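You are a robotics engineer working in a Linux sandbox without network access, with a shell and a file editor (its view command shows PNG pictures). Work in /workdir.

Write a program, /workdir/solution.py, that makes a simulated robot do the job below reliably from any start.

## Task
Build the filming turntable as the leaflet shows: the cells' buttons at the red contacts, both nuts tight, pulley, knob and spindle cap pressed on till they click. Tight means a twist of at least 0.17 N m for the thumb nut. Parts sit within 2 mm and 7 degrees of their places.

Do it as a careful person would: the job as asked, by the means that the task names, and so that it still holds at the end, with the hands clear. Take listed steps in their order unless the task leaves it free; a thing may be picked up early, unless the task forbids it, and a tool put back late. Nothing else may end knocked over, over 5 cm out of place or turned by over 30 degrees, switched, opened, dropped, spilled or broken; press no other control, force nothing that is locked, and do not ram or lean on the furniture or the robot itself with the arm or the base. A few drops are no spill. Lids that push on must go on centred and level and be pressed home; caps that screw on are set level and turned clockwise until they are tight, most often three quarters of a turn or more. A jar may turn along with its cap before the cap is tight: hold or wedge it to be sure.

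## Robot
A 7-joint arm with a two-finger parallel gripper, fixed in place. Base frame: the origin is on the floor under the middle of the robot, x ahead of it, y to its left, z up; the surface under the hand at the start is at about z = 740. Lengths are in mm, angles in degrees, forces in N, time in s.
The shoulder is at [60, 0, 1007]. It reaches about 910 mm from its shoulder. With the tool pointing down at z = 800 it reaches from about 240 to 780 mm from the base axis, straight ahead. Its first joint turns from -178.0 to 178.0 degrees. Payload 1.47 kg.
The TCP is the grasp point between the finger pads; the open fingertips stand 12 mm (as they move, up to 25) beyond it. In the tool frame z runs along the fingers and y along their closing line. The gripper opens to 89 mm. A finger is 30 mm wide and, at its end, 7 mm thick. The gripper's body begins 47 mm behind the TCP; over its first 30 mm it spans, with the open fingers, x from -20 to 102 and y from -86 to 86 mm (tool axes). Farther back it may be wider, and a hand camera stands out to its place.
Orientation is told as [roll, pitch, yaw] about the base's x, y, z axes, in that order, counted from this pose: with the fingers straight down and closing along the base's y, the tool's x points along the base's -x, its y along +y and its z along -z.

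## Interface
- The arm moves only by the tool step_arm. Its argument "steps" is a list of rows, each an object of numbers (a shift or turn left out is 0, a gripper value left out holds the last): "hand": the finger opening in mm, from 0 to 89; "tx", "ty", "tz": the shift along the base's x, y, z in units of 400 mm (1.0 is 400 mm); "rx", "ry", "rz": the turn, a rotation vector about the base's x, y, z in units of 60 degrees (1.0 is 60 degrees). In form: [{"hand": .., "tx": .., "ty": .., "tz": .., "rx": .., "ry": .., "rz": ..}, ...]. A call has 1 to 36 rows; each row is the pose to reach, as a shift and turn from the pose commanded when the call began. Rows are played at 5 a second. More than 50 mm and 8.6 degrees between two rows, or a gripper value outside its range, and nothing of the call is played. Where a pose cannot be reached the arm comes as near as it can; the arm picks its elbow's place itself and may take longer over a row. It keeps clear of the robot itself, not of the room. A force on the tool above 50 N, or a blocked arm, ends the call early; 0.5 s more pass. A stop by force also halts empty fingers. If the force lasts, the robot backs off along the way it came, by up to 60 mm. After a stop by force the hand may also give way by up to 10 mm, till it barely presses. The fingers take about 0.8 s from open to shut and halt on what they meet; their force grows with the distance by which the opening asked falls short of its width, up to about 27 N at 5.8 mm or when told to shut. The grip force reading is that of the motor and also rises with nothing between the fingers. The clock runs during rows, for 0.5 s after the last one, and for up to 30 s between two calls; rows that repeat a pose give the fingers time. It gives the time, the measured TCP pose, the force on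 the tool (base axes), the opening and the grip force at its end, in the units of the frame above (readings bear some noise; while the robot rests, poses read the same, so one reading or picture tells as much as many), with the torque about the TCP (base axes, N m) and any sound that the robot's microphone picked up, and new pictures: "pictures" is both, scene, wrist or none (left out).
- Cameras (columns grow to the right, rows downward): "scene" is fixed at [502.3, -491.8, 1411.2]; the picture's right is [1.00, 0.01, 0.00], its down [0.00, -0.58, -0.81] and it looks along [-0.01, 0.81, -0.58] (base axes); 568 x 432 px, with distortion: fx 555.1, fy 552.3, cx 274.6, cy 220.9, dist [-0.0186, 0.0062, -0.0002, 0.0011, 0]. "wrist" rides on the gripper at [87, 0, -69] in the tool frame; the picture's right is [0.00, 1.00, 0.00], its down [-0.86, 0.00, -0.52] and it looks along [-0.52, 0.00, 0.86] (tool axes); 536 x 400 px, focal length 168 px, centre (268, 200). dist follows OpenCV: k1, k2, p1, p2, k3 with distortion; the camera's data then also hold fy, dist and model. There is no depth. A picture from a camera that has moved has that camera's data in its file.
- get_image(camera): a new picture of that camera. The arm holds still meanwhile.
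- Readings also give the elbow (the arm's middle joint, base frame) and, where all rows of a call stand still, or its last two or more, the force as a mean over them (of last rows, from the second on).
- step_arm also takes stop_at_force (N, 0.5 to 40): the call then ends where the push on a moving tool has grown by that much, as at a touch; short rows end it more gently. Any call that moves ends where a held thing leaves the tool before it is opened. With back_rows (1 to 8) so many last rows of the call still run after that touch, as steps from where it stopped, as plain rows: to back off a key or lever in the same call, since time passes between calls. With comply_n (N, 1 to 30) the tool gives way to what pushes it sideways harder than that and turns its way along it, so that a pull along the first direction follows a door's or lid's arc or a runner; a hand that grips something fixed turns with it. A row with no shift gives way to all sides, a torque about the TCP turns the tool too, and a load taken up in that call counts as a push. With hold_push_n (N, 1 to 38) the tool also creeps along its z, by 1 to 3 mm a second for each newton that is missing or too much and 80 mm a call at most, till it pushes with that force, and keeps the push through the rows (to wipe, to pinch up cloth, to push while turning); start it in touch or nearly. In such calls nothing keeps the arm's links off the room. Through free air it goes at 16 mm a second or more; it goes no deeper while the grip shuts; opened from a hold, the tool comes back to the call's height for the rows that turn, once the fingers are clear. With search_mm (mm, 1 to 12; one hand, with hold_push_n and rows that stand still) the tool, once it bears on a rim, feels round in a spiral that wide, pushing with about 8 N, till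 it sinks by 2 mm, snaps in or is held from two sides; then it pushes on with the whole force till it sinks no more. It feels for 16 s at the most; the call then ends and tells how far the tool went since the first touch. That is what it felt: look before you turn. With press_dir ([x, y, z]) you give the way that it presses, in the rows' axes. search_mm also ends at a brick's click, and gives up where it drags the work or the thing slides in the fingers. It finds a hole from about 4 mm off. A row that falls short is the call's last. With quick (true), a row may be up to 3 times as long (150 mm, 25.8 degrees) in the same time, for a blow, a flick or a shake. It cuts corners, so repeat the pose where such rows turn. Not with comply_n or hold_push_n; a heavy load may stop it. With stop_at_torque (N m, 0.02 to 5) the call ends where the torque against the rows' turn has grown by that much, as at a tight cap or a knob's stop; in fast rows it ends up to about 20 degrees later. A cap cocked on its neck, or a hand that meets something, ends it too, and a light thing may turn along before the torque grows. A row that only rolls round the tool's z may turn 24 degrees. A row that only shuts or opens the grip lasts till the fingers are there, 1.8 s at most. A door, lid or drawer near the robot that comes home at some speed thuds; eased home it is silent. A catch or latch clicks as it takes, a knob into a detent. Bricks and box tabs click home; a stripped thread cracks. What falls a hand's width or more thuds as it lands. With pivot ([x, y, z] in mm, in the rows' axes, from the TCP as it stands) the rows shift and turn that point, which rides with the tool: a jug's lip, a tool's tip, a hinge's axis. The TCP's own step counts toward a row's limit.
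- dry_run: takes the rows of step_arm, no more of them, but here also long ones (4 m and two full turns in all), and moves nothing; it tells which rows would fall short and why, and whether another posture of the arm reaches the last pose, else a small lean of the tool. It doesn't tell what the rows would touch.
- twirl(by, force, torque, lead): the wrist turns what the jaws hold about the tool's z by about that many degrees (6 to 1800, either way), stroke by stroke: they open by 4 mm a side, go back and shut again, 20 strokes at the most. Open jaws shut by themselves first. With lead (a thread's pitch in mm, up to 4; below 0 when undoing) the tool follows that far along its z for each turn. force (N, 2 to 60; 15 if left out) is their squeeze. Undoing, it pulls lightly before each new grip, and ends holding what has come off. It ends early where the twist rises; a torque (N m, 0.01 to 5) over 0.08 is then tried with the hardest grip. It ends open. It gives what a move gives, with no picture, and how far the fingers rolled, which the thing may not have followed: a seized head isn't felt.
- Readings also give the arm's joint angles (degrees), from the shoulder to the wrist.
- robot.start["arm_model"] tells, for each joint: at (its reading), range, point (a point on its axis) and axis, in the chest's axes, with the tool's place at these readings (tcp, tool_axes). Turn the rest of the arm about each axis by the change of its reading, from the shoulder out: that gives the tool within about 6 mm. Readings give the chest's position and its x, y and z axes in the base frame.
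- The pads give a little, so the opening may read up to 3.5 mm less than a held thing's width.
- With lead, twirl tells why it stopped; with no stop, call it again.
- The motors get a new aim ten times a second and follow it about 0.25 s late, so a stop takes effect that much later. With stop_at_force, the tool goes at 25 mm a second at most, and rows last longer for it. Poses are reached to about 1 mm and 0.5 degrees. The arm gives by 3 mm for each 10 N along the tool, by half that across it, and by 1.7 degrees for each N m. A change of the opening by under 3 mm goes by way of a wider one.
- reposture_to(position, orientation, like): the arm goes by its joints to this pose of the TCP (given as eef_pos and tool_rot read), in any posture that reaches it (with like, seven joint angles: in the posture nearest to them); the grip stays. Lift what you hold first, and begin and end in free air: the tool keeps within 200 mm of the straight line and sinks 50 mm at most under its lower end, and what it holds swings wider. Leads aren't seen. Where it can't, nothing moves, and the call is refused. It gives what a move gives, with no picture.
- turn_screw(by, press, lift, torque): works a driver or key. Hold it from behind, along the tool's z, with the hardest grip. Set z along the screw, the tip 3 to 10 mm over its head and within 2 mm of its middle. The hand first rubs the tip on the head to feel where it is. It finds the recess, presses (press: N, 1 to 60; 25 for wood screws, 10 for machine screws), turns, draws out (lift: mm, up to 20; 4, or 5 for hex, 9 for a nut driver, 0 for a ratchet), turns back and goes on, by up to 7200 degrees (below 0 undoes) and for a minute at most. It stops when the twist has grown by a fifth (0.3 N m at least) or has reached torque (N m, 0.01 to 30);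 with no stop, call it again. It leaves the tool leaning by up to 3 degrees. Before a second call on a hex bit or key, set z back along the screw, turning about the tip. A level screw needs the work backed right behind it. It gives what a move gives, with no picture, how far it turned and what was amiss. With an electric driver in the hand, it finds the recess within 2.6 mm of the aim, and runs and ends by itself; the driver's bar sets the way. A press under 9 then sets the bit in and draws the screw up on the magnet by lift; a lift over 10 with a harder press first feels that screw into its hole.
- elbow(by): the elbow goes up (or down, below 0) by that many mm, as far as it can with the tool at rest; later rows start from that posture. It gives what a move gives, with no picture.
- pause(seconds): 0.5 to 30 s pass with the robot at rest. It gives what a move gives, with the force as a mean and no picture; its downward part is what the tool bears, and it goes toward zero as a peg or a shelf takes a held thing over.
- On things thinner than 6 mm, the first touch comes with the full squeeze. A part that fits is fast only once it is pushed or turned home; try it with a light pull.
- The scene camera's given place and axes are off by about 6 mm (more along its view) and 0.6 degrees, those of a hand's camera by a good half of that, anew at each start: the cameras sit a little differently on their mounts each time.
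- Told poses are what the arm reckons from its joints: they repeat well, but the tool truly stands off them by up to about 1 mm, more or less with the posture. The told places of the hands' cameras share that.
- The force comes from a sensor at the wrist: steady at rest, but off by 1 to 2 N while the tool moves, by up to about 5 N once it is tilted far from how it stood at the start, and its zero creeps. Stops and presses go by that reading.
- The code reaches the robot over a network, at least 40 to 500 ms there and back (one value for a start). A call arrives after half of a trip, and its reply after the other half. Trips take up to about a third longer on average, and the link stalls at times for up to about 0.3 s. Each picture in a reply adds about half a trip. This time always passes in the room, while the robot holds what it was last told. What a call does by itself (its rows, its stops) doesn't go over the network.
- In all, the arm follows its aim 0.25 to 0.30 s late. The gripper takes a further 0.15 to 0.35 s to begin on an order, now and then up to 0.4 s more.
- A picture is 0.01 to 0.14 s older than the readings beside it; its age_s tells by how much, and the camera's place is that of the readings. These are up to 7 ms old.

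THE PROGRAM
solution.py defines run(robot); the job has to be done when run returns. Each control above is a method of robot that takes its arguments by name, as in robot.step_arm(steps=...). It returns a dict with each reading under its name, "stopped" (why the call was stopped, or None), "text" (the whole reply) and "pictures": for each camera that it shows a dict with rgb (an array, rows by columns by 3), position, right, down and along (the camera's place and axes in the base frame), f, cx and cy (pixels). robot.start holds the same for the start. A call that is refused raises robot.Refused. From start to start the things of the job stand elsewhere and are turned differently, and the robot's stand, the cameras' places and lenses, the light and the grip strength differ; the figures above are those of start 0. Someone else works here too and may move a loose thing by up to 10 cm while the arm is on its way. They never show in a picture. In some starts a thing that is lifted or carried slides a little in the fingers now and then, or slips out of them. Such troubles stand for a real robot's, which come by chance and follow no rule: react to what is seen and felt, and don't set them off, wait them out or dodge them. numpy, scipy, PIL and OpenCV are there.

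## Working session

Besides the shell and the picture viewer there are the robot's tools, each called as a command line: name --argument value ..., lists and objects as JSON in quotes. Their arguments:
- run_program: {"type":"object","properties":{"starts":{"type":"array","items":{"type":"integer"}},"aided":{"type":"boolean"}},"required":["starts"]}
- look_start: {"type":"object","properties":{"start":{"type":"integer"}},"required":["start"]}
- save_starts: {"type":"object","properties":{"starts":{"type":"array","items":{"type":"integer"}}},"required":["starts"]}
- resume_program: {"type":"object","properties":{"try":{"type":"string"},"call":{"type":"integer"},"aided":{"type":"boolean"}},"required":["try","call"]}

Start 0 reads:
time: 0.0
eef_pos: [475.8, 241.4, 985.2]
tool_rot: [0.0, 0.0, 0.0]
ft_force: [0.0, 0.0, 0.0]
torque: [0.0, 0.0, 0.0]
gripper_width: 88.8
grip_force: 0.0
joint angles: [23.0, 1.5, 7.2, 112.2, -0.2, 66.4, -149.7]
elbow: [112.9, 29.1, 1298.9]
chest position: [0.3, -0.1, 1006.8]
chest axes: [[1.0, -0.0002, 0.0], [0.0002, 1.0, 0.0], [0.0, 0.0, 1.0]]
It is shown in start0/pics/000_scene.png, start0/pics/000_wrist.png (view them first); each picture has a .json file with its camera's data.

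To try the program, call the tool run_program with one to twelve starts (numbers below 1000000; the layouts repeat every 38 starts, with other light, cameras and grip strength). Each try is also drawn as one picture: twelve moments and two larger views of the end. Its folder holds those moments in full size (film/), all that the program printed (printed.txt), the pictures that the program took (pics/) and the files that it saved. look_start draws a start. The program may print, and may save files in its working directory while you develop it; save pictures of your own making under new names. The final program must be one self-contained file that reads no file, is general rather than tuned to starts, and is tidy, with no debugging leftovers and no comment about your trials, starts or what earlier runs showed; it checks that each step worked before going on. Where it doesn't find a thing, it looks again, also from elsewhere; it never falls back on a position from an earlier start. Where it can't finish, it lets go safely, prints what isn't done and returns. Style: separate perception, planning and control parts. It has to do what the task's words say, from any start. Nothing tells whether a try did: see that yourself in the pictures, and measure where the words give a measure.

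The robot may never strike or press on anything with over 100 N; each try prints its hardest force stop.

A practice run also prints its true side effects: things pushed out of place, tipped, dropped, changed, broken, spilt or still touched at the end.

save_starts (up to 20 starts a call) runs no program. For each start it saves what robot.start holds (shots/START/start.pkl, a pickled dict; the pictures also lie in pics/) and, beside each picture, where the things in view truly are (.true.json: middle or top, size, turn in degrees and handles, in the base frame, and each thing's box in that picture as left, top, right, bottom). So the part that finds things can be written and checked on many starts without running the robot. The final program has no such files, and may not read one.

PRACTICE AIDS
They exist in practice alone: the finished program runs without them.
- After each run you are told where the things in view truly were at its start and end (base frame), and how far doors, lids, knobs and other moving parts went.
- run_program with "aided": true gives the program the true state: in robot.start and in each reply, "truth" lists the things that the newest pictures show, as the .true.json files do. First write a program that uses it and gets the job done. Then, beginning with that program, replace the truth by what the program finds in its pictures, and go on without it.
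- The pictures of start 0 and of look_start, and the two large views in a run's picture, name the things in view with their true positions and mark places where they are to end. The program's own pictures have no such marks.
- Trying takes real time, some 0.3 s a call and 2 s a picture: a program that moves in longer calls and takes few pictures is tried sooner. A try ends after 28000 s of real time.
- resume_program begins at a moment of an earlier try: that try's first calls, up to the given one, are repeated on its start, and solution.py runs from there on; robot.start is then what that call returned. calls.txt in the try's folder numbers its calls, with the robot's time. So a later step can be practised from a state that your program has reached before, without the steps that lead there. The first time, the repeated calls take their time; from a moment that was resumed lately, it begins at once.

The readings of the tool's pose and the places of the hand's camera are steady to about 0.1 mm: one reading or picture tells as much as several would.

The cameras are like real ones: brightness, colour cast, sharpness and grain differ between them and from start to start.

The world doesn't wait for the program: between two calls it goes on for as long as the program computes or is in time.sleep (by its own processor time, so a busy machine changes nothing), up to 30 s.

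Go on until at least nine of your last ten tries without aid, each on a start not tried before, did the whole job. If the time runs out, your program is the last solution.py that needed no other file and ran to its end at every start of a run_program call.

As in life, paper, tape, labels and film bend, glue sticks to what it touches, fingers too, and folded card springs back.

```bash
cd /workdir; ls -laR . | head -50; cat start0/pics/*.json; nproc; free -g; python3 -c "import cv2, scipy, numpy; print(cv2.__version__, scipy.__version__, numpy.__version__)"; pip list 2>/dev/null
```

```text
.:
total 16
drwxr-xr-x  4 agent agent 4096 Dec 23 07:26 .
drwxr-xr-x 22 root  root  4096 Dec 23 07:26 ..
drwxr-xr-x  2 agent agent 4096 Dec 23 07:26 pics
drwxr-xr-x  3 agent agent 4096 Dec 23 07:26 start0

./pics:
total 8
drwxr-xr-x 2 agent agent 4096 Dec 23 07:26 .
drwxr-xr-x 4 agent agent 4096 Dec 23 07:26 ..

./start0:
total 12
drwxr-xr-x 3 agent agent 4096 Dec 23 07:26 .
drwxr-xr-x 4 agent agent 4096 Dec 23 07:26 ..
drwxr-xr-x 2 agent agent 4096 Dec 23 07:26 pics

./start0/pics:
total 712
drwxr-xr-x 2 agent agent   4096 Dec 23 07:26 .
drwxr-xr-x 3 agent agent   4096 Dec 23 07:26 ..
-rw-r--r-- 1 agent agent    269 Jan  1  1970 000_scene.json
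-rw-r--r-- 1 agent agent 350001 Jan  1  1970 000_scene.png
-rw-r--r-- 1 agent agent    192 Jan  1  1970 000_wrist.json
-rw-r--r-- 1 agent agent 360411 Jan  1  1970 000_wrist.png
{"position": [502.3, -491.8, 1411.2], "right": [1.0, 0.0073, 0.0], "down": [0.0042, -0.5809, -0.814], "along": [-0.0059, 0.814, -0.5809], "f": 555.1, "cx": 274.6, "cy": 220.9, "fy": 552.3, "dist": [-0.0186, 0.0062, -0.0002, 0.0011, 0], "model": "radial", "age_s": 0.04}{"position": [388.8, 241.9, 1054.4], "right": [-0.0008, 1.0, -0.0021], "down": [0.857, 0.0017, 0.5154], "along": [0.5154, -0.0014, -0.857], "f": 167.9, "cx": 268.0, "cy": 200.0, "age_s": 0.05}2
               total        used        free      shared  buff/cache   available
Mem:               3           0           3           0           0           3
Swap:              0           0           0
4.12.0 1.16.1 2.3.5
```

View /workdir/start0/pics/000_scene.png

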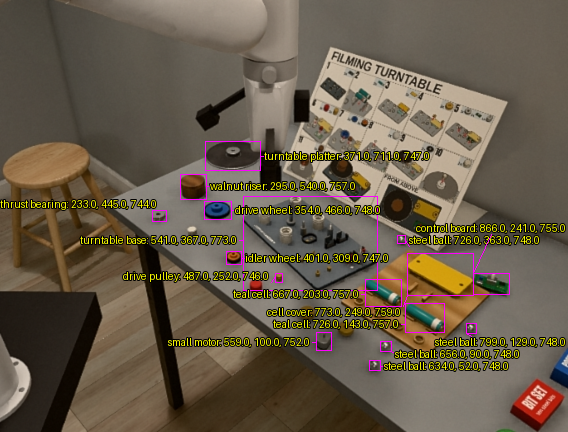

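View /workdir/start0/pics/000_wrist.png

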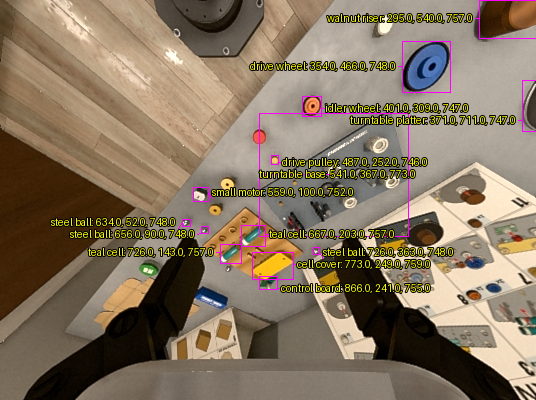

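save_starts --starts '[0,1,2,3,4,5,6,7,8,9,10,11,12,13,14,15,16,17,18,19]'

```text
shots/0: start.pkl, pics/000_scene.true.json, pics/000_wrist.true.json
shots/1: start.pkl, pics/000_scene.true.json, pics/000_wrist.true.json
shots/2: start.pkl, pics/000_scene.true.json, pics/000_wrist.true.json
shots/3: start.pkl, pics/000_scene.true.json, pics/000_wrist.true.json
shots/4: start.pkl, pics/000_scene.true.json, pics/000_wrist.true.json
shots/5: start.pkl, pics/000_scene.true.json, pics/000_wrist.true.json
shots/6: start.pkl, pics/000_scene.true.json, pics/000_wrist.true.json
shots/7: start.pkl, pics/000_scene.true.json, pics/000_wrist.true.json
shots/8: start.pkl, pics/000_scene.true.json, pics/000_wrist.true.json
shots/9: start.pkl, pics/000_scene.true.json, pics/000_wrist.true.json
shots/10: start.pkl, pics/000_scene.true.json, pics/000_wrist.true.json
shots/11: start.pkl, pics/000_scene.true.json, pics/000_wrist.true.json
shots/12: start.pkl, pics/000_scene.true.json, pics/000_wrist.true.json
shots/13: start.pkl, pics/000_scene.true.json, pics/000_wrist.true.json
shots/14: start.pkl, pics/000_scene.true.json, pics/000_wrist.true.json
shots/15: start.pkl, pics/000_scene.true.json, pics/000_wrist.true.json
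shots/16: start.pkl, pics/000_scene.true.json, pics/000_wrist.true.json
shots/17: start.pkl, pics/000_scene.true.json, pics/000_wrist.true.json
shots/18: start.pkl, pics/000_scene.true.json, pics/000_wrist.true.json
shots/19: start.pkl, pics/000_scene.true.json, pics/000_wrist.true.json
```

```bash
cd /workdir; ls -la shots/0 shots/0/pics; cat shots/0/pics/000_scene.true.json; echo; python3 -c "
import pickle
d=pickle.load(open('shots/0/start.pkl','rb'))
for k,v in d.items():
    if k!='pictures': print(k, v)
for k,v in d['pictures'].items():
    print(k,{a:(b if a!='rgb' else b.shape) for a,b in v.items()})
"; which gcc g++ cc; python3 --version
```

```text
shots/0:
total 1364
drwxr-xr-x  3 agent agent    4096 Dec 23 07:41 .
drwxr-xr-x 22 agent agent    4096 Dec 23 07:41 ..
drwxr-xr-x  2 agent agent    4096 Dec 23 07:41 pics
-rw-r--r--  1 agent agent 1382105 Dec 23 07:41 start.pkl

shots/0/pics:
total 700
drwxr-xr-x 2 agent agent   4096 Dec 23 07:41 .
drwxr-xr-x 3 agent agent   4096 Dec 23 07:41 ..
-rw-r--r-- 1 agent agent    269 Jan  1  1970 000_scene.json
-rw-r--r-- 1 agent agent 338651 Jan  1  1970 000_scene.png
-rw-r--r-- 1 agent agent   2758 Jan  1  1970 000_scene.true.json
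-rw-r--r-- 1 agent agent    192 Jan  1  1970 000_wrist.json
-rw-r--r-- 1 agent agent 350698 Jan  1  1970 000_wrist.png
-rw-r--r-- 1 agent agent   2693 Jan  1  1970 000_wrist.true.json
{"time_s": 0.0, "things": [{"name": "turntable base", "centre": [541.0, 367.0, 773.0], "size": [260.0, 144.0, 67.0], "yaw": -56.0, "tilt": 0, "foot_top_z": [740.0, 807.0], "box": [243, 196, 377, 290]}, {"name": "small motor", "centre": [559.0, 100.0, 752.0], "size": [19.0, 25.0, 25.0], "yaw": -29.0, "tilt": 0, "foot_top_z": [740.0, 765.0], "box": [316, 332, 331, 350]}, {"name": "idler wheel", "centre": [401.0, 309.0, 747.0], "size": [28.0, 28.0, 14.0], "yaw": -34.0, "tilt": 0, "foot_top_z": [740.0, 754.0], "box": [226, 251, 241, 264]}, {"name": "thrust bearing", "centre": [233.0, 445.0, 744.0], "size": [28.0, 28.0, 9.0], "yaw": -123.0, "tilt": 0, "foot_top_z": [740.0, 749.0], "box": [152, 210, 166, 221]}, {"name": "drive wheel", "centre": [354.0, 466.0, 748.0], "size": [56.0, 56.0, 17.0], "yaw": -34.0, "tilt": 0, "foot_top_z": [740.0, 757.0], "box": [204, 201, 231, 219]}, {"name": "steel ball", "centre": [726.0, 363.0, 748.0], "size": [16.0, 16.0, 16.0], "yaw": 30.0, "tilt": 0, "foot_top_z": [740.0, 756.0], "box": [397, 235, 405, 243]}, {"name": "steel ball", "centre": [634.0, 52.0, 748.0], "size": [16.0, 16.0, 16.0], "yaw": -95.0, "tilt": 0, "foot_top_z": [740.0, 756.0], "box": [369, 360, 380, 370]}, {"name": "steel ball", "centre": [799.0, 129.0, 748.0], "size": [16.0, 16.0, 16.0], "yaw": 152.0, "tilt": 0, "foot_top_z": [740.0, 756.0], "box": [466, 323, 476, 333]}, {"name": "steel ball", "centre": [656.0, 90.0, 748.0], "size": [16.0, 16.0, 16.0], "yaw": 13.0, "tilt": 0, "foot_top_z": [740.0, 756.0], "box": [380, 341, 391, 351]}, {"name": "cell cover", "centre": [773.0, 249.0, 759.0], "size":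 [106.0, 54.0, 4.0], "yaw": -45.0, "tilt": 0, "foot_top_z": [757.0, 761.0], "box": [407, 253, 473, 295]}, {"name": "control board", "centre": [866.0, 241.0, 755.0], "size": [58.0, 36.0, 22.0], "yaw": -25.0, "tilt": 11, "foot_top_z": [740.0, 770.0], "box": [473, 273, 509, 294]}, {"name": "turntable platter", "centre": [371.0, 711.0, 747.0], "size": [140.0, 140.0, 15.0], "yaw": -131.0, "tilt": 0, "foot_top_z": [740.0, 755.0], "box": [205, 141, 260, 170]}, {"name": "walnut riser", "centre": [295.0, 540.0, 757.0], "size": [54.0, 54.0, 34.0], "yaw": 164.0, "tilt": 0, "foot_top_z": [740.0, 774.0], "box": [180, 174, 206, 199]}, {"name": "drive pulley", "centre": [487.0, 252.0, 746.0], "size": [12.0, 12.0, 12.0], "yaw": -96.0, "tilt": 0, "foot_top_z": [740.0, 752.0], "box": [275, 273, 282, 282]}, {"name": "teal cell", "centre": [667.0, 203.0, 757.0], "size": [65.0, 18.0, 18.0], "yaw": -45.0, "tilt": 11, "foot_top_z": [746.0, 768.0], "box": [365, 279, 401, 306]}, {"name": "teal cell", "centre": [726.0, 143.0, 757.0], "size": [65.0, 18.0, 18.0], "yaw": -45.0, "tilt": 11, "foot_top_z": [746.0, 768.0], "box": [405, 303, 444, 332]}]}
stopped None
text time: 0.0
eef_pos: [475.8, 241.4, 985.2]
tool_rot: [0.0, 0.0, 0.0]
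ft_force: [0.0, 0.0, 0.0]
torque: [0.0, 0.0, 0.0]
gripper_width: 88.8
grip_force: 0.0
joint angles: [23.0, 1.5, 7.2, 112.2, -0.2, 66.4, -149.7]
elbow: [112.9, 29.1, 1298.9]
chest position: [0.3, -0.1, 1006.8]
chest axes: [[1.0, -0.0002, 0.0], [0.0002, 1.0, 0.0], [0.0, 0.0, 1.0]]
time 0.0
eef_pos [475.8, 241.4, 985.2]
tool_rot [0.0, 0.0, 0.0]
ft_force [0.0, 0.0, 0.0]
torque [0.0, 0.0, 0.0]
gripper_width 88.8
grip_force 0.0
joint angles [23.0, 1.5, 7.2, 112.2, -0.2, 66.4, -149.7]
elbow [112.9, 29.1, 1298.9]
chest position [0.3, -0.1, 1006.8]
chest axes [[1.0, -0.0002, 0.0], [0.0002, 1.0, 0.0], [0.0, 0.0, 1.0]]
arm_model {'at': [23.05, 1.53, 7.18, 112.17, -0.21, 66.36, -149.69], 'range': [[-175.0, 175.0], [-116.0, 118.0], [-175.0, 175.0], [-3.0, 181.0], [-175.0, 175.0], [-95.0, 178.0], [-175.0, 175.0]], 'point': [[60.0, 0.0, 0.0], [60.0, 0.0, 0.0], [67.2, 3.1, 292.9], [112.5, 29.5, 291.5], [410.3, 203.2, 224.9], [410.3, 203.2, 224.9], [475.9, 241.6, 127.9]], 'axis': [[0.0, 0.0, 1.0], [-0.3915, 0.9202, 0.0], [0.0245, 0.0104, 0.9996], [-0.5034, 0.864, 0.0033], [0.7906, 0.4622, -0.4017], [-0.5047, 0.8633, 0.0], [-0.0006, -0.0004, -1.0]], 'slides': [False, False, False, False, False, False, False], 'tcp': [475.8, 241.5, -21.9], 'tool_axes': [[-1.0, -0.0001, 0.0006], [-0.0001, 1.0, -0.0004], [-0.0006, -0.0004, -1.0]]}
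scene {'position': array([ 502.3, -491.8, 1411.2]), 'right': array([1.    , 0.0073, 0.    ]), 'down': array([ 0.0042, -0.5809, -0.814 ]), 'along': array([-0.0059,  0.814 , -0.5809]), 'f': 555.1, 'cx': 274.6, 'cy': 220.9, 'fy': 552.3, 'dist': array([-0.0186,  0.0062, -0.0002,  0.0011,  0.    ]), 'model': 'radial', 'age_s': 0.04, 'rgb': (432, 568, 3)}
wrist {'position': array([ 388.8,  241.9, 1054.4]), 'right': array([-8.0e-04,  1.0e+00, -2.1e-03]), 'down': array([0.857 , 0.0017, 0.5154]), 'along': array([ 0.5154, -0.0014, -0.857 ]), 'f': 167.9, 'cx': 268.0, 'cy': 200.0, 'age_s': 0.05, 'rgb': (400, 536, 3)}
Python 3.13.15which: no gcc in (/usr/local/sbin:/usr/local/bin:/usr/sbin:/usr/bin:/sbin:/bin)
which: no g++ in (/usr/local/sbin:/usr/local/bin:/usr/sbin:/usr/bin:/sbin:/bin)
which: no cc in (/usr/local/sbin:/usr/local/bin:/usr/sbin:/usr/bin:/sbin:/bin)
```

```bash
cd /workdir; mkdir -p tmp; python3 -c "
import cv2, numpy as np
ims=[cv2.imread(f'shots/{i}/pics/000_scene.png') for i in range(20)]
print([i.shape for i in ims])
ims=[cv2.resize(i,(568,432)) for i in ims]
for k in range(0,20,6):
    s=ims[k:k+6]
    while len(s)<6: s.append(np.zeros_like(ims[0]))
    cv2.imwrite(f'tmp/m{k}.png',np.vstack([np.hstack(s[:3]),np.hstack(s[3:])]))
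im=cv2.imread('shots/0/pics/000_scene.png')
cv2.imwrite('tmp/a.png',cv2.resize(im[30:400,130:540],None,fx=3.5,fy=3.5,interpolation=cv2.INTER_CUBIC))
"
```

```text
[(432, 568, 3), (432, 568, 3), (432, 568, 3), (432, 568, 3), (432, 568, 3), (432, 568, 3), (432, 568, 3), (432, 568, 3), (432, 568, 3), (432, 568, 3), (432, 568, 3), (432, 568, 3), (432, 568, 3), (432, 568, 3), (432, 568, 3), (432, 568, 3), (432, 568, 3), (432, 568, 3), (432, 568, 3), (432, 568, 3)]
```

View /workdir/tmp/a.png

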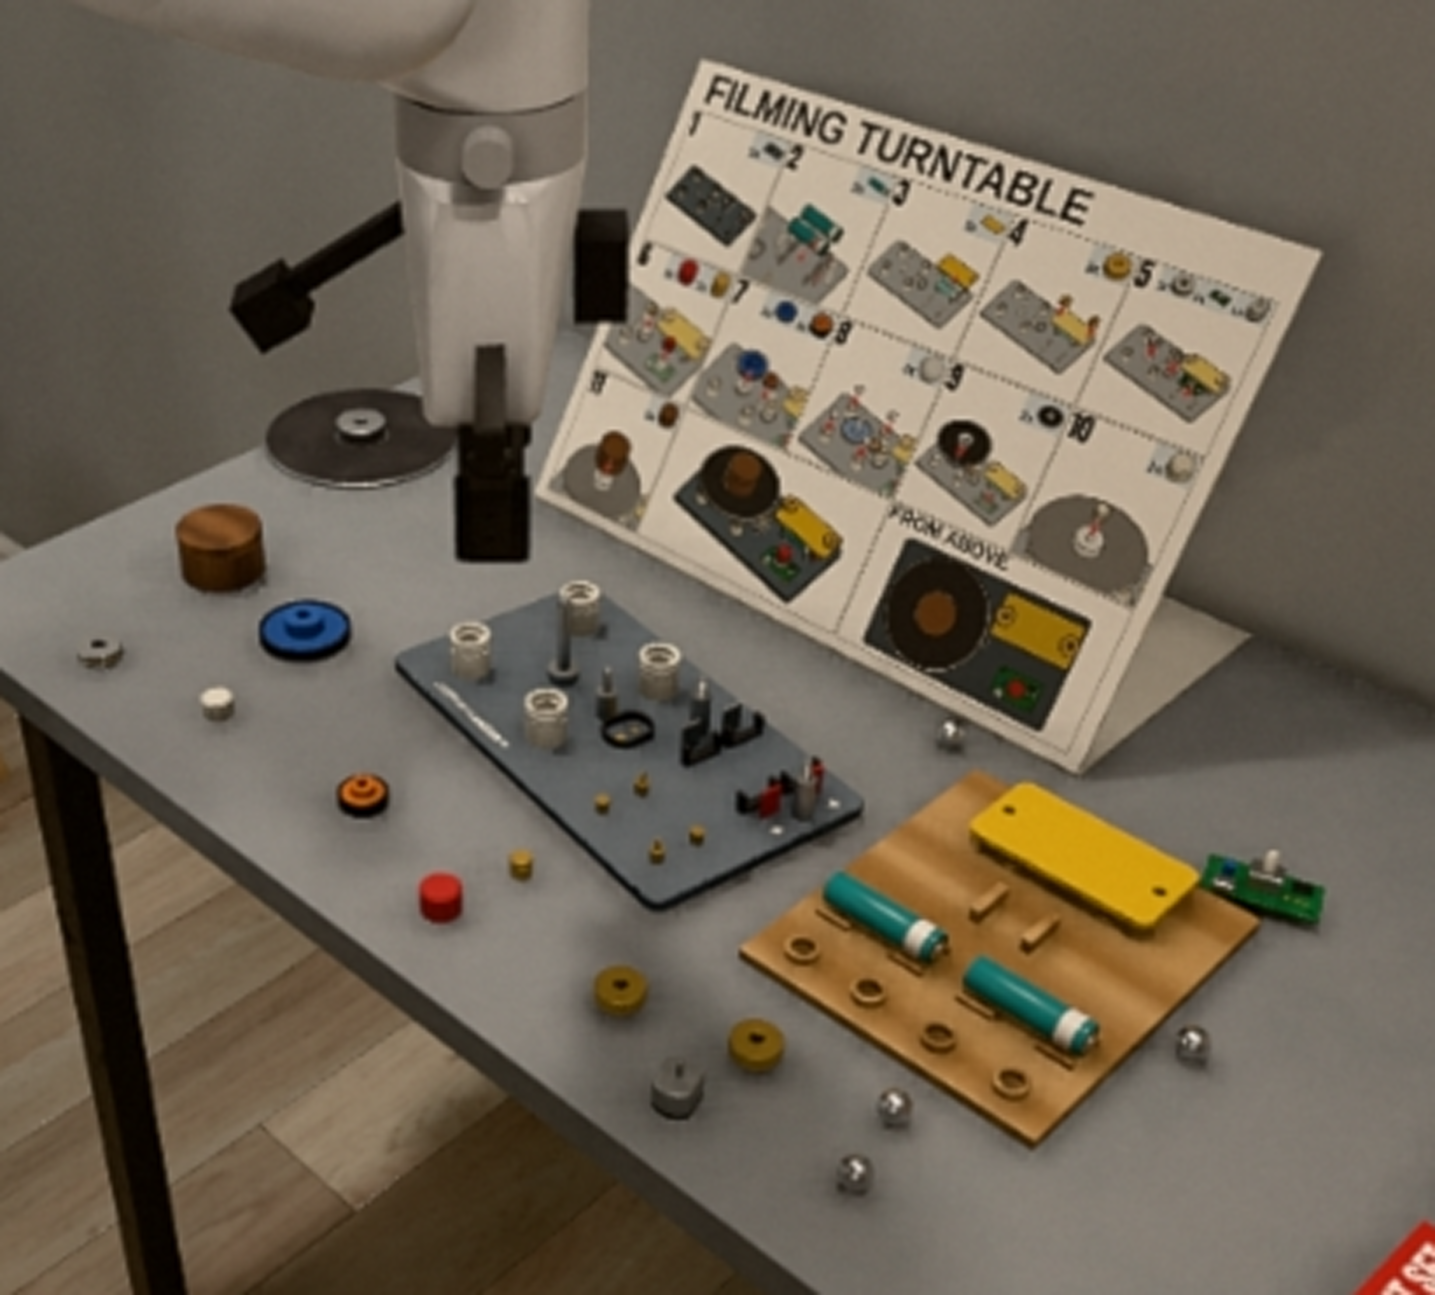

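View /workdir/tmp/m0.png

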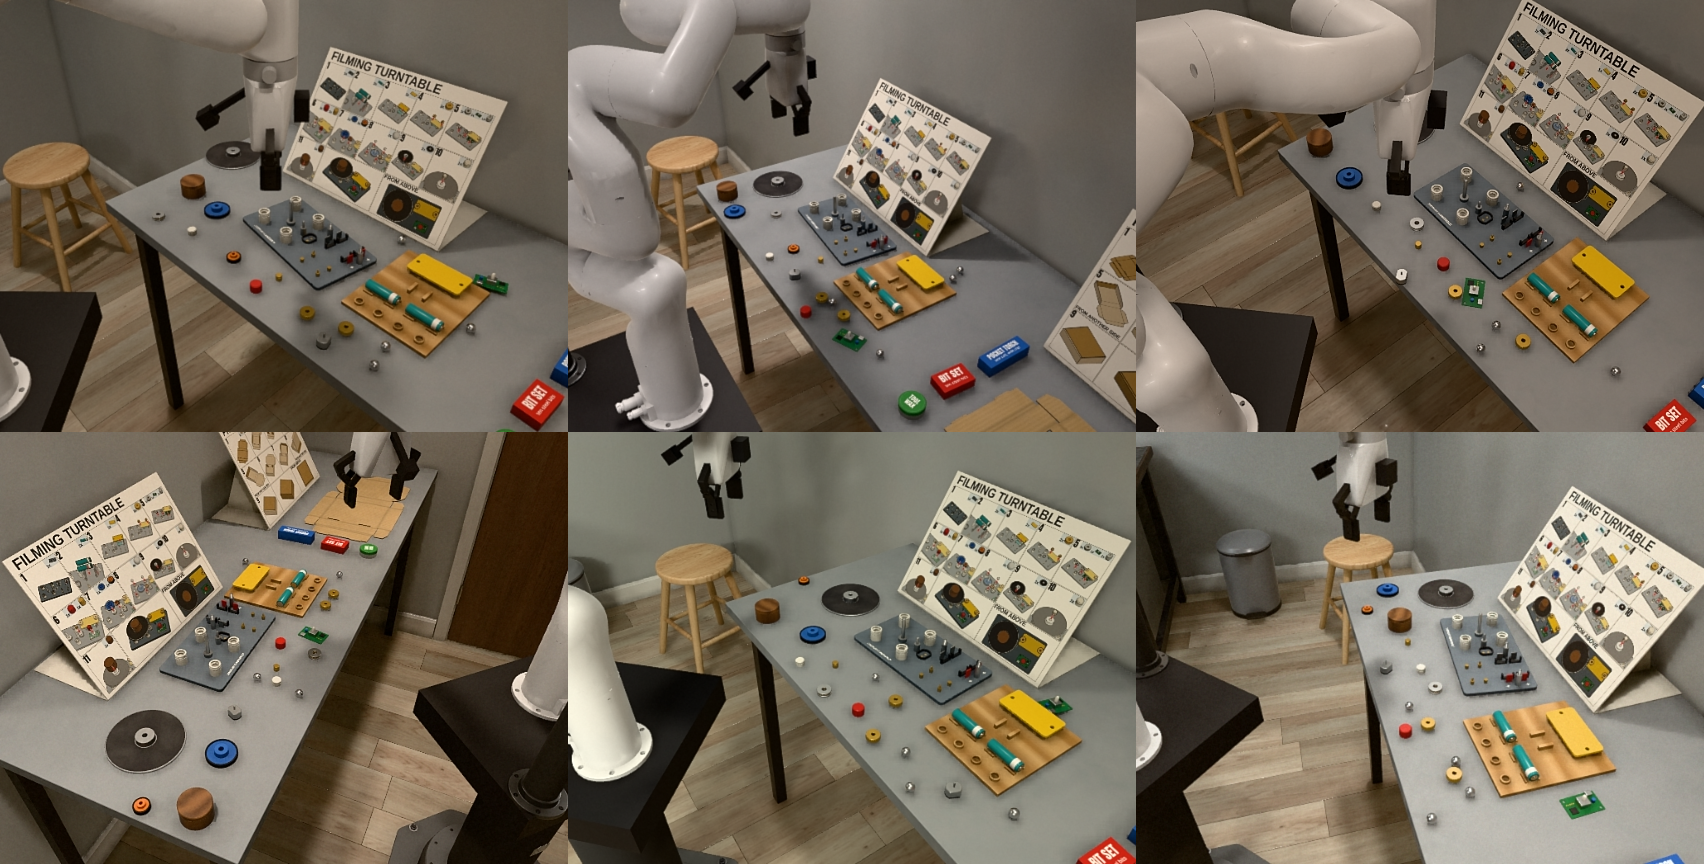

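View /workdir/tmp/m6.png

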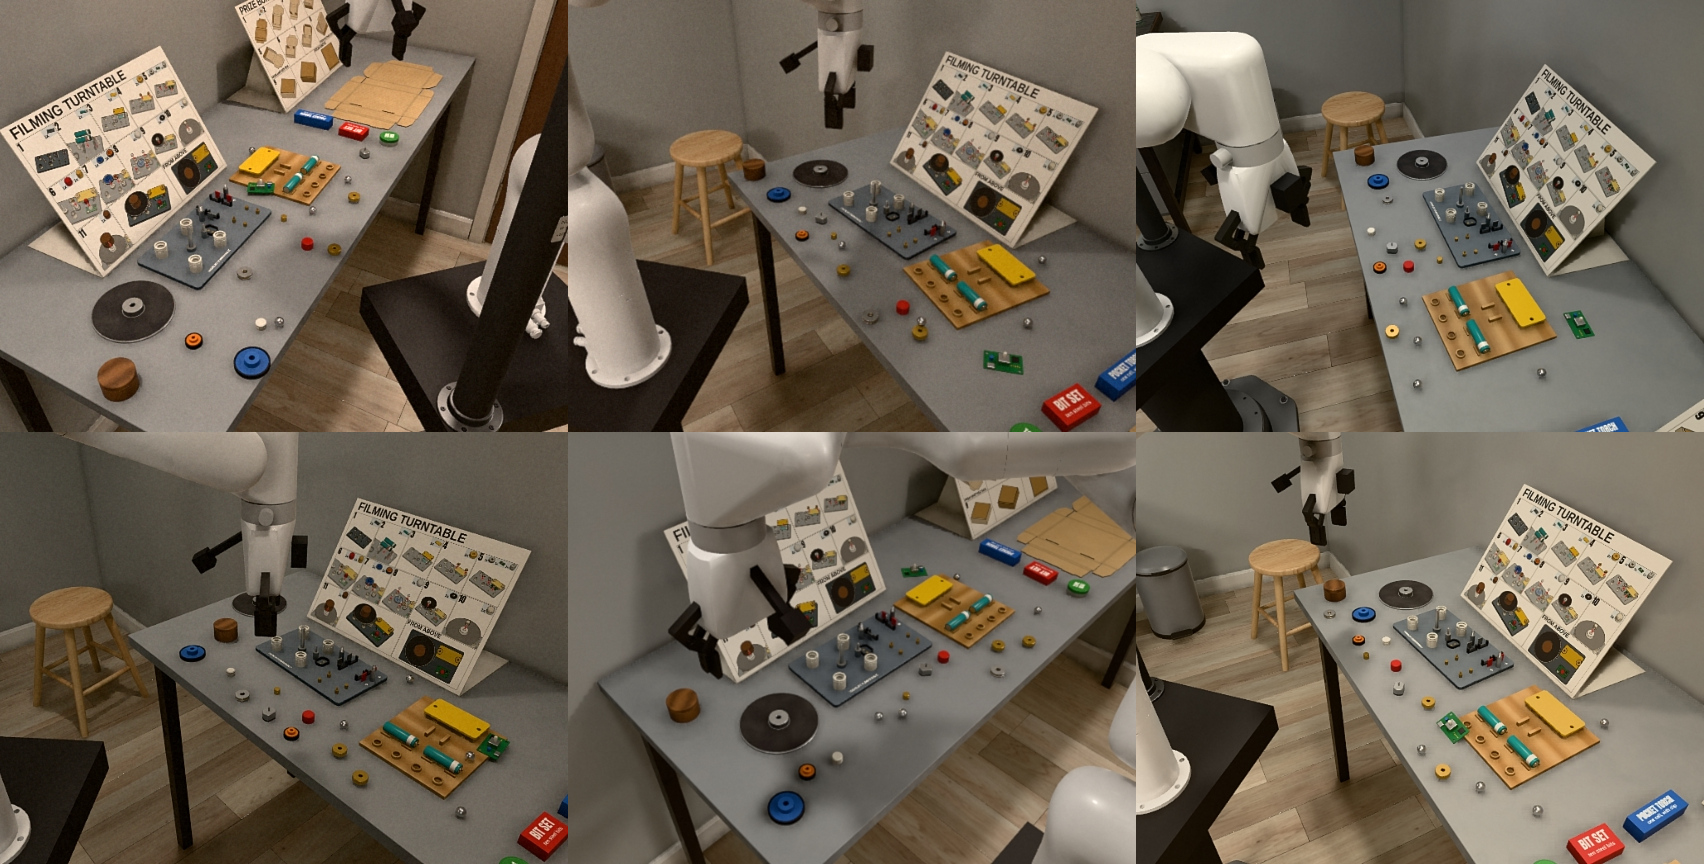

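View /workdir/tmp/m12.png

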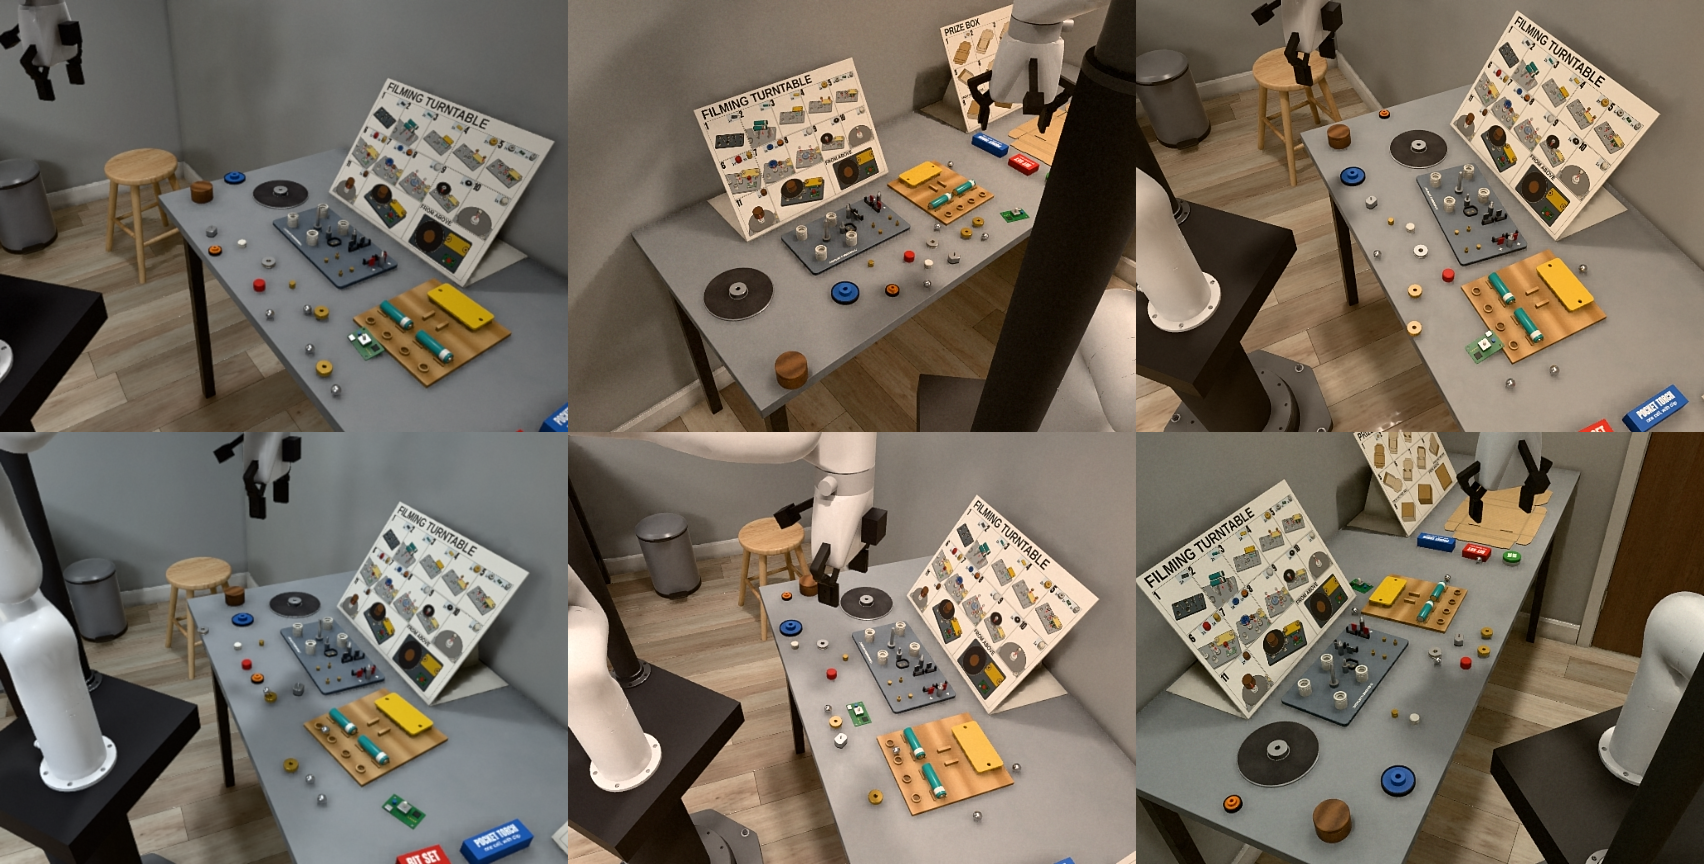

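save_starts --starts '[20,21,22,23,24,25,26,27,28,29,30,31,32,33,34,35,36,37,38,39]'

```text
shots/20: start.pkl, pics/000_scene.true.json, pics/000_wrist.true.json
shots/21: start.pkl, pics/000_scene.true.json, pics/000_wrist.true.json
shots/22: start.pkl, pics/000_scene.true.json, pics/000_wrist.true.json
shots/23: start.pkl, pics/000_scene.true.json, pics/000_wrist.true.json
shots/24: start.pkl, pics/000_scene.true.json, pics/000_wrist.true.json
shots/25: start.pkl, pics/000_scene.true.json, pics/000_wrist.true.json
shots/26: start.pkl, pics/000_scene.true.json, pics/000_wrist.true.json
shots/27: start.pkl, pics/000_scene.true.json, pics/000_wrist.true.json
shots/28: start.pkl, pics/000_scene.true.json, pics/000_wrist.true.json
shots/29: start.pkl, pics/000_scene.true.json, pics/000_wrist.true.json
shots/30: start.pkl, pics/000_scene.true.json, pics/000_wrist.true.json
shots/31: start.pkl, pics/000_scene.true.json, pics/000_wrist.true.json
shots/32: start.pkl, pics/000_scene.true.json, pics/000_wrist.true.json
shots/33: start.pkl, pics/000_scene.true.json, pics/000_wrist.true.json
shots/34: start.pkl, pics/000_scene.true.json, pics/000_wrist.true.json
shots/35: start.pkl, pics/000_scene.true.json, pics/000_wrist.true.json
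shots/36: start.pkl, pics/000_scene.true.json, pics/000_wrist.true.json
shots/37: start.pkl, pics/000_scene.true.json, pics/000_wrist.true.json
shots/38: start.pkl, pics/000_scene.true.json, pics/000_wrist.true.json
shots/39: start.pkl, pics/000_scene.true.json, pics/000_wrist.true.json
```

```bash
cd /workdir; python3 -c "
import json,pickle,collections
names=collections.defaultdict(list)
for i in range(20):
    d=pickle.load(open(f'shots/{i}/start.pkl','rb'))
    th={}
    for c in ('scene','wrist'):
        for t in json.load(open(f'shots/{i}/pics/000_{c}.true.json'))['things']:
            th[(t['name'],tuple(t.get('centre',t.get('top'))))]=t
    for k,t in th.items(): names[k[0]].append((tuple(t['size']),t['tilt'],tuple(t['foot_top_z'])))
    b=[t for t in th.values() if t['name']=='turntable base']
    print(i,d['eef_pos'],d['tool_rot'],d['joint angles'],d['chest position'],len(th),b and (b[0]['centre'],b[0]['yaw']), round(d['pictures']['wrist']['f']), d['pictures']['wrist'].get('dist'))
for n,v in names.items(): print(n,collections.Counter(v))
"
```

```text
0 [475.8, 241.4, 985.2] [0.0, 0.0, 0.0] [23.0, 1.5, 7.2, 112.2, -0.2, 66.4, -149.7] [0.3, -0.1, 1006.8] 16 ([541.0, 367.0, 773.0], -56.0) 168 None
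1 [433.5, 271.4, 1073.5] [0.0, 0.0, 0.0] [35.4, -3.4, 0.6, 103.3, 0.0, 80.1, -144.1] [0.0, -0.1, 1007.0] 16 ([573.0, 293.0, 773.0], -94.0) 168 None
2 [313.2, 307.2, 1050.9] [0.0, 0.0, -0.1] [49.2, -15.7, 1.2, 119.4, 0.3, 76.4, -129.7] [0.0, -0.0, 1007.1] 16 ([446.0, 468.0, 773.0], -46.0) 168 None
3 [407.7, 219.1, 1033.1] [0.0, 0.0, 0.1] [56.2, -14.2, -21.4, 119.8, -5.4, 73.5, -143.2] [-0.2, -0.1, 1007.0] 16 ([434.0, 529.0, 773.0], -45.0) 168 None
4 [137.4, 403.1, 1018.3] [0.0, 0.0, -0.1] [77.7, -13.0, 1.3, 122.2, 0.4, 70.8, -101.1] [-0.1, -0.0, 1007.1] 16 ([533.0, 356.0, 773.0], -41.0) 168 None
5 [262.3, 458.7, 1018.6] [0.0, 0.0, 0.0] [65.9, 4.6, 0.3, 103.0, 0.0, 72.5, -113.8] [-0.0, 0.1, 1006.9] 16 ([473.0, 559.0, 773.0], -52.0) 168 None
6 [379.2, 137.9, 1074.8] [0.0, -0.2, 0.0] [74.2, -34.5, -37.1, 122.9, -20.1, 85.9, -136.3] [0.0, -0.0, 1006.8] 16 ([378.0, 449.0, 773.0], -46.0) 168 None
7 [297.4, 413.1, 1000.6] [0.0, 0.0, 0.0] [57.2, 0.1, 2.9, 111.2, 0.0, 68.6, -119.9] [0.1, 0.0, 1007.0] 16 ([389.0, 467.0, 773.0], -39.0) 168 None
8 [370.3, 127.0, 1007.8] [-0.2, 0.0, 0.2] [68.0, -35.9, -36.5, 135.4, -21.3, 75.9, -137.6] [-0.0, -0.2, 1007.0] 16 ([491.0, 563.0, 773.0], -44.0) 168 None
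9 [444.4, 249.5, 988.8] [0.0, 0.0, 0.0] [32.7, -2.9, 0.3, 116.6, 0.0, 66.3, -147.0] [-0.1, -0.1, 1006.8] 16 ([537.0, 485.0, 773.0], -48.0) 168 None
10 [470.8, 114.3, 1051.8] [0.0, 0.0, 0.0] [94.6, -30.0, -63.2, 112.6, -26.7, 82.9, -141.6] [0.0, 0.1, 1007.0] 16 ([590.0, -219.0, 773.0], -94.0) 168 None
11 [177.7, 489.3, 984.5] [0.0, 0.0, 0.0] [75.9, 5.8, 0.6, 107.2, -0.1, 67.1, -103.5] [-0.0, 0.1, 1007.3] 16 ([436.0, 501.0, 773.0], -41.0) 168 None
12 [15.2, 429.4, 1054.0] [0.0, 0.0, 0.0] [94.0, -9.3, 1.8, 112.7, 0.3, 76.6, -84.3] [0.1, 0.1, 1006.9] 16 ([548.0, 475.0, 773.0], -46.0) 168 None
13 [454.8, 86.1, 1071.0] [0.0, 0.0, -0.1] [92.5, -38.3, -58.3, 112.9, -31.8, 89.6, -139.0] [0.0, -0.2, 1007.2] 16 ([510.0, 378.0, 773.0], -49.0) 168 None
14 [170.1, 395.9, 1017.8] [0.0, 0.0, 0.0] [74.0, -12.9, 0.5, 122.2, 0.1, 70.7, -105.6] [0.0, 0.1, 1007.1] 16 ([489.0, 383.0, 773.0], -52.0) 168 None
15 [222.6, 433.9, 1088.3] [0.1, 0.0, 0.0] [66.8, -3.0, 2.6, 100.3, 0.1, 82.5, -110.6] [0.1, 0.1, 1006.9] 16 ([338.0, 487.0, 773.0], -45.0) 168 None
16 [376.5, 269.1, 1087.1] [0.1, -0.1, -0.1] [43.8, -12.3, -2.9, 110.2, -0.6, 81.9, -139.0] [-0.2, -0.1, 1007.2] 16 ([418.0, 473.0, 773.0], -44.0) 168 None
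17 [416.9, 95.6, 1047.2] [0.0, -0.2, -0.2] [87.2, -42.7, -51.9, 122.8, -32.5, 87.3, -134.1] [-0.1, -0.1, 1007.0] 16 ([444.0, 386.0, 773.0], -47.0) 168 None
18 [471.2, 91.1, 1039.0] [0.0, 0.0, 0.0] [92.6, -33.6, -63.3, 115.3, -29.9, 82.4, -141.9] [0.2, -0.2, 1007.0] 16 ([436.0, 466.0, 773.0], -46.0) 168 None
19 [23.8, 418.9, 986.9] [-0.2, 0.0, 0.0] [93.1, -9.9, 1.7, 124.3, 0.4, 65.8, -85.4] [-0.1, -0.0, 1007.0] 16 ([455.0, 519.0, 773.0], -40.0) 168 None
turntable base Counter({((260.0, 144.0, 67.0), 0, (740.0, 807.0)): 20})
small motor Counter({((19.0, 25.0, 25.0), 0, (740.0, 765.0)): 20})
idler wheel Counter({((28.0, 28.0, 14.0), 0, (740.0, 754.0)): 20})
thrust bearing Counter({((28.0, 28.0, 9.0), 0, (740.0, 749.0)): 20})
drive wheel Counter({((56.0, 56.0, 17.0), 0, (740.0, 757.0)): 20})
steel ball Counter({((16.0, 16.0, 16.0), 0, (740.0, 756.0)): 70, ((16.0, 16.0, 16.0), 0, (748.0, 764.0)): 5, ((16.0, 16.0, 16.0), 103, (737.0, 759.0)): 1, ((16.0, 16.0, 16.0), 4, (752.0, 770.0)): 1, ((16.0, 16.0, 16.0), 34, (735.0, 761.0)): 1, ((16.0, 16.0, 16.0), 0, (753.0, 769.0)): 1, ((16.0, 16.0, 16.0), 120, (737.0, 759.0)): 1})
cell cover Counter({((106.0, 54.0, 4.0), 0, (757.0, 761.0)): 20})
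control board Counter({((58.0, 36.0, 22.0), 0, (740.0, 762.0)): 12, ((58.0, 36.0, 22.0), 8, (740.0, 770.0)): 2, ((58.0, 36.0, 22.0), 0, (748.0, 770.0)): 2, ((58.0, 36.0, 22.0), 11, (740.0, 770.0)): 1, ((58.0, 36.0, 22.0), 24, (740.0, 775.0)): 1, ((58.0, 36.0, 22.0), 14, (740.0, 770.0)): 1, ((58.0, 36.0, 22.0), 10, (740.0, 774.0)): 1})
turntable platter Counter({((140.0, 140.0, 15.0), 0, (740.0, 755.0)): 20})
walnut riser Counter({((54.0, 54.0, 34.0), 0, (740.0, 774.0)): 20})
drive pulley Counter({((12.0, 12.0, 12.0), 0, (740.0, 752.0)): 20})
teal cell Counter({((65.0, 18.0, 18.0), 11, (746.0, 768.0)): 40})
```

```bash
cd /workdir; cat > geo.py <<'E'
import numpy as np, cv2, json, pickle
def cam_load(p):
    c=json.load(open(p.replace('.png','.json')))
    for k in ('position','right','down','along'): c[k]=np.array(c[k],float)
    c['rgb']=cv2.imread(p)[:,:,::-1].copy()
    return c
def K(c): return np.array([[c['f'],0,c['cx']],[0,c.get('fy',c['f']),c['cy']],[0,0,1.]])
def proj(c,P):
    P=np.asarray(P,float); R=np.array([c['right'],c['down'],c['along']])
    q=(P.reshape(-1,3)-c['position'])@R.T
    d=np.array(c.get('dist',np.zeros(5)),float)
    u,_=cv2.projectPoints(q,np.zeros(3),np.zeros(3),K(c),d)
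    return u.reshape(P.shape[:-1]+(2,))
def ray(c,uv):
    uv=np.asarray(uv,float); d=np.array(c.get('dist',np.zeros(5)),float)
    n=cv2.undistortPoints(uv.reshape(-1,1,2),K(c),d).reshape(-1,2)
    r=n[:,:1]*c['right']+n[:,1:]*c['down']+c['along']
    return r.reshape(uv.shape[:-1]+(3,))
def onz(c,uv,z):
    r=ray(c,uv); return c['position']+r*((z-c['position'][2])/r[...,2:])
E
python3 -c "
from geo import *
c=cam_load('shots/0/pics/000_scene.png')
a,b=onz(c,[[284,171],[438,250]],740); print(a,b,np.linalg.norm(a-b))
d=(b-a)/np.linalg.norm(a-b); print(d, np.degrees(np.arctan2(d[1],d[0])))
for p,uv in ((a,[330,47]),(b,[507,102])):
    r=ray(c,uv); t=((p-c['position'])@d)/(r@d); print(c['position']+t*r)
import json
for i in range(20,40):
    d=pickle.load(open(f'shots/{i}/start.pkl','rb'))
    th={}
    for c in ('scene','wrist'):
        for t in json.load(open(f'shots/{i}/pics/000_{c}.true.json'))['things']:
            th[(t['name'],tuple(t.get('centre',t.get('top'))))]=t
    b=[t for t in th.values() if t['name']=='turntable base']
    print(i,d['eef_pos'],d['joint angles'],len(th),b and (b[0]['centre'],b[0]['yaw']), [(t['name'],t['tilt'],t['foot_top_z']) for t in th.values() if t['foot_top_z'][0]>740 and 'cell' not in t['name'] or t['name']=='control board' and t['tilt']])
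"

```

```text
[516.38480451 654.68340846 740.        ] [813.10346826 353.32784641 740.        ] 422.91505080320877
[ 0.70160346 -0.7125676   0.        ] -45.44420803937439
[ 617.99215943  754.72735115 1006.22857572]
[ 917.48723512  456.10548095 1003.65298829]
20 [197.1, 450.6, 1024.0] [72.3, -1.4, 0.7, 109.2, 0.0, 72.2, -107.0] 16 ([495.0, 485.0, 773.0], -61.0) [('steel ball', 0, [753.0, 769.0])]
21 [418.8, 331.0, 1072.8] [40.9, 1.8, 1.8, 97.4, -0.1, 80.7, -137.3] 16 ([449.0, 527.0, 773.0], 136.0) []
22 [169.6, 427.2, 1012.4] [73.6, -6.9, 1.9, 117.1, 0.3, 69.9, -104.6] 16 ([411.0, 483.0, 773.0], -47.0) [('control board', 24, [740.0, 782.0])]
23 [414.7, 204.7, 1038.0] [62.3, -15.5, -28.5, 119.2, -7.6, 74.6, -143.3] 16 ([373.0, 426.0, 773.0], -45.0) [('control board', 8, [740.0, 770.0])]
24 [461.8, 26.7, 1012.2] [52.7, -20.2, -42.9, 124.0, -14.4, 71.7, -163.7] 16 ([496.0, 327.0, 773.0], -48.0) [('control board', 32, [740.0, 778.0])]
25 [442.8, 134.4, 982.0] [95.1, -34.6, -63.6, 126.0, -32.0, 73.8, -133.8] 16 ([552.0, 507.0, 773.0], -48.0) [('steel ball', 0, [753.0, 769.0])]
26 [343.3, 270.0, 1002.9] [45.6, -16.3, -1.8, 127.7, -0.5, 68.6, -135.9] 16 ([569.0, 428.0, 773.0], -50.0) [('steel ball', 0, [748.0, 764.0])]
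27 [143.8, 345.4, 1055.2] [75.6, -24.1, 0.6, 125.9, 0.2, 78.2, -103.9] 16 ([441.0, 401.0, 773.0], -46.0) [('control board', 8, [740.0, 771.0])]
28 [424.0, 44.6, 1062.8] [81.7, -44.7, -51.4, 120.3, -33.3, 91.1, -140.7] 16 ([475.0, 439.0, 773.0], -47.0) []
29 [448.1, 179.7, 1058.8] [87.4, -18.7, -53.7, 112.2, -15.2, 79.4, -142.0] 16 ([512.0, 447.0, 773.0], 123.0) [('control board', 22, [740.0, 774.0])]
30 [395.6, 130.5, 1088.3] [72.4, -31.1, -37.9, 118.6, -18.5, 87.1, -140.2] 16 ([604.0, 432.0, 773.0], -42.0) []
31 [403.1, 227.6, 1068.0] [50.2, -13.6, -14.6, 114.1, -3.5, 79.1, -143.4] 16 ([525.0, 379.0, 773.0], -45.0) []
32 [449.3, 111.7, 1019.3] [96.0, -40.0, -61.8, 120.7, -34.8, 82.5, -133.8] 16 ([525.0, 525.0, 773.0], -44.0) []
33 [112.1, 499.8, 987.8] [83.5, 5.5, 0.5, 106.9, -0.1, 67.6, -95.9] 16 ([488.0, 412.0, 773.0], -53.0) [('steel ball', 0, [749.0, 765.0])]
34 [357.3, 153.2, 1008.5] [57.6, -31.2, -24.9, 136.0, -13.2, 73.2, -140.2] 16 ([461.0, 501.0, 773.0], -40.0) [('steel ball', 9, [751.0, 771.0])]
35 [397.8, 356.2, 1061.0] [45.1, 2.3, 1.4, 98.8, 0.0, 79.0, -133.4] 16 ([529.0, 492.0, 773.0], -49.0) [('steel ball', 0, [748.0, 764.0]), ('steel ball', 0, [748.0, 764.0])]
36 [453.0, -13.7, 1002.2] [79.2, -45.8, -61.7, 124.5, -39.5, 83.4, -147.7] 16 ([562.0, 494.0, 773.0], -48.0) []
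37 [460.5, 39.6, 995.7] [89.0, -45.4, -64.2, 123.6, -40.3, 82.5, -140.1] 16 ([527.0, 464.0, 773.0], -45.0) [('steel ball', 10, [751.0, 770.0]), ('steel ball', 0, [748.0, 764.0])]
38 [169.7, 383.2, 1012.5] [74.8, -15.1, -0.7, 125.1, -0.2, 70.0, -105.8] 16 ([541.0, 367.0, 773.0], -56.0) [('control board', 11, [740.0, 770.0])]
39 [159.4, 334.6, 1000.4] [74.2, -24.7, -0.6, 135.3, -0.3, 69.5, -106.3] 16 ([573.0, 293.0, 773.0], -94.0) []
```

```bash
cd /workdir; cat > ctl0.py <<'E'
import numpy as np, pickle
from scipy.spatial.transform import Rotation as Rot
R0=np.diag([-1.,1.,-1.])
def rotm(rpy): return Rot.from_euler('xyz',rpy,degrees=True).as_matrix()@R0
def Rz(a): return Rot.from_euler('z',a,degrees=True).as_matrix()
def Ry(a): return Rot.from_euler('y',a,degrees=True).as_matrix()
def Rx(a): return Rot.from_euler('x',a,degrees=True).as_matrix()
class Arm:
    def __init__(s,robot):
        s.r=robot; s.last=robot.start; s.p=np.array(s.last['eef_pos']); s.R=rotm(s.last['tool_rot'])
    def go(s,p=None,R=None,hand=None,step=40,ang=8,hold=0,log=True,**kw):
        p=s.p if p is None else np.array(p,float); R=s.R if R is None else R
        d=p-s.p; w=Rot.from_matrix(R@s.R.T).as_rotvec(degrees=True)
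        n=int(max(1,np.ceil(np.linalg.norm(d)/step),np.ceil(np.linalg.norm(w)/ang)))
        rows=[]
        for i in list(range(1,n+1))+[n]*hold:
            t=d*i/n/400; q=w*i/n/60
            row=dict(tx=t[0],ty=t[1],tz=t[2],rx=q[0],ry=q[1],rz=q[2])
            row={k:float(v) for k,v in row.items()}
            if hand is not None: row['hand']=hand
            rows.append(row)
        o=s.r.step_arm(steps=rows,**kw); s.last=o
        s.p=p; s.R=R
        if log:
            print('go',np.round(p,1),'err',np.round(np.array(o['eef_pos'])-p,1),np.round(Rot.from_matrix(rotm(o['tool_rot'])@R.T).as_rotvec(degrees=True),2),'F',o['ft_force'],'w',o['gripper_width'],o['grip_force'],'stop',o['stopped'],'t',o['time'],o['joint angles'])
        if o['stopped']:
            print(o['text']); s.p=np.array(o['eef_pos']); s.R=rotm(o['tool_rot'])
        return o
E
cat ctl0.py > solution.py; cat >> solution.py <<'E'
def run(robot):
    a=Arm(robot)
    A=np.array([516.4,654.7,740]); B=np.array([813.1,353.3,740]); up=np.array([103,101,265.]); up/=np.linalg.norm(up)
    ex=(B-A)/np.linalg.norm(B-A); n=np.cross(ex,up)
    print(n)
    z=-n; x=-up; y=np.cross(z,x)
    R=np.array([x,y,z]).T
    a.go([450,330,1000],Rz(45)@R0,hand=89)
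    o=a.go(A+ex*210+up*200+n*150,R,pictures='both')
    print(o['text']); print(o.keys())
    for v in (300,225):
        for u in ((60,160,260,360) if v==300 else (360,260,160,60)):
            a.go(A+ex*u+up*v+n*35,R,pictures='wrist')
    R2=Rot.from_rotvec(ex*-25,degrees=True).as_matrix()@R
    print(R2)
    for u in (60,210,360):
        a.go(A+ex*u+up*150+n*35,R2,pictures='wrist')
    a.go([450,330,1000],Rz(45)@R0)
    b=np.array([541,367,740.]); Rb=Rz(-56)
    for yaw in (34,):
        for u in (-90,0,90):
            a.go(b+Rb@[u,40,130],Rz(yaw)@R0,pictures='wrist')
            a.go(b+Rb@[u,40,90],Rz(yaw)@R0,pictures='wrist')
            a.go(b+Rb@[u,-10,90],Rz(yaw)@R0,pictures='wrist')
    a.go([450,330,1000],Rz(45)@R0,pictures='both')
E
```

```text
(no output)
```

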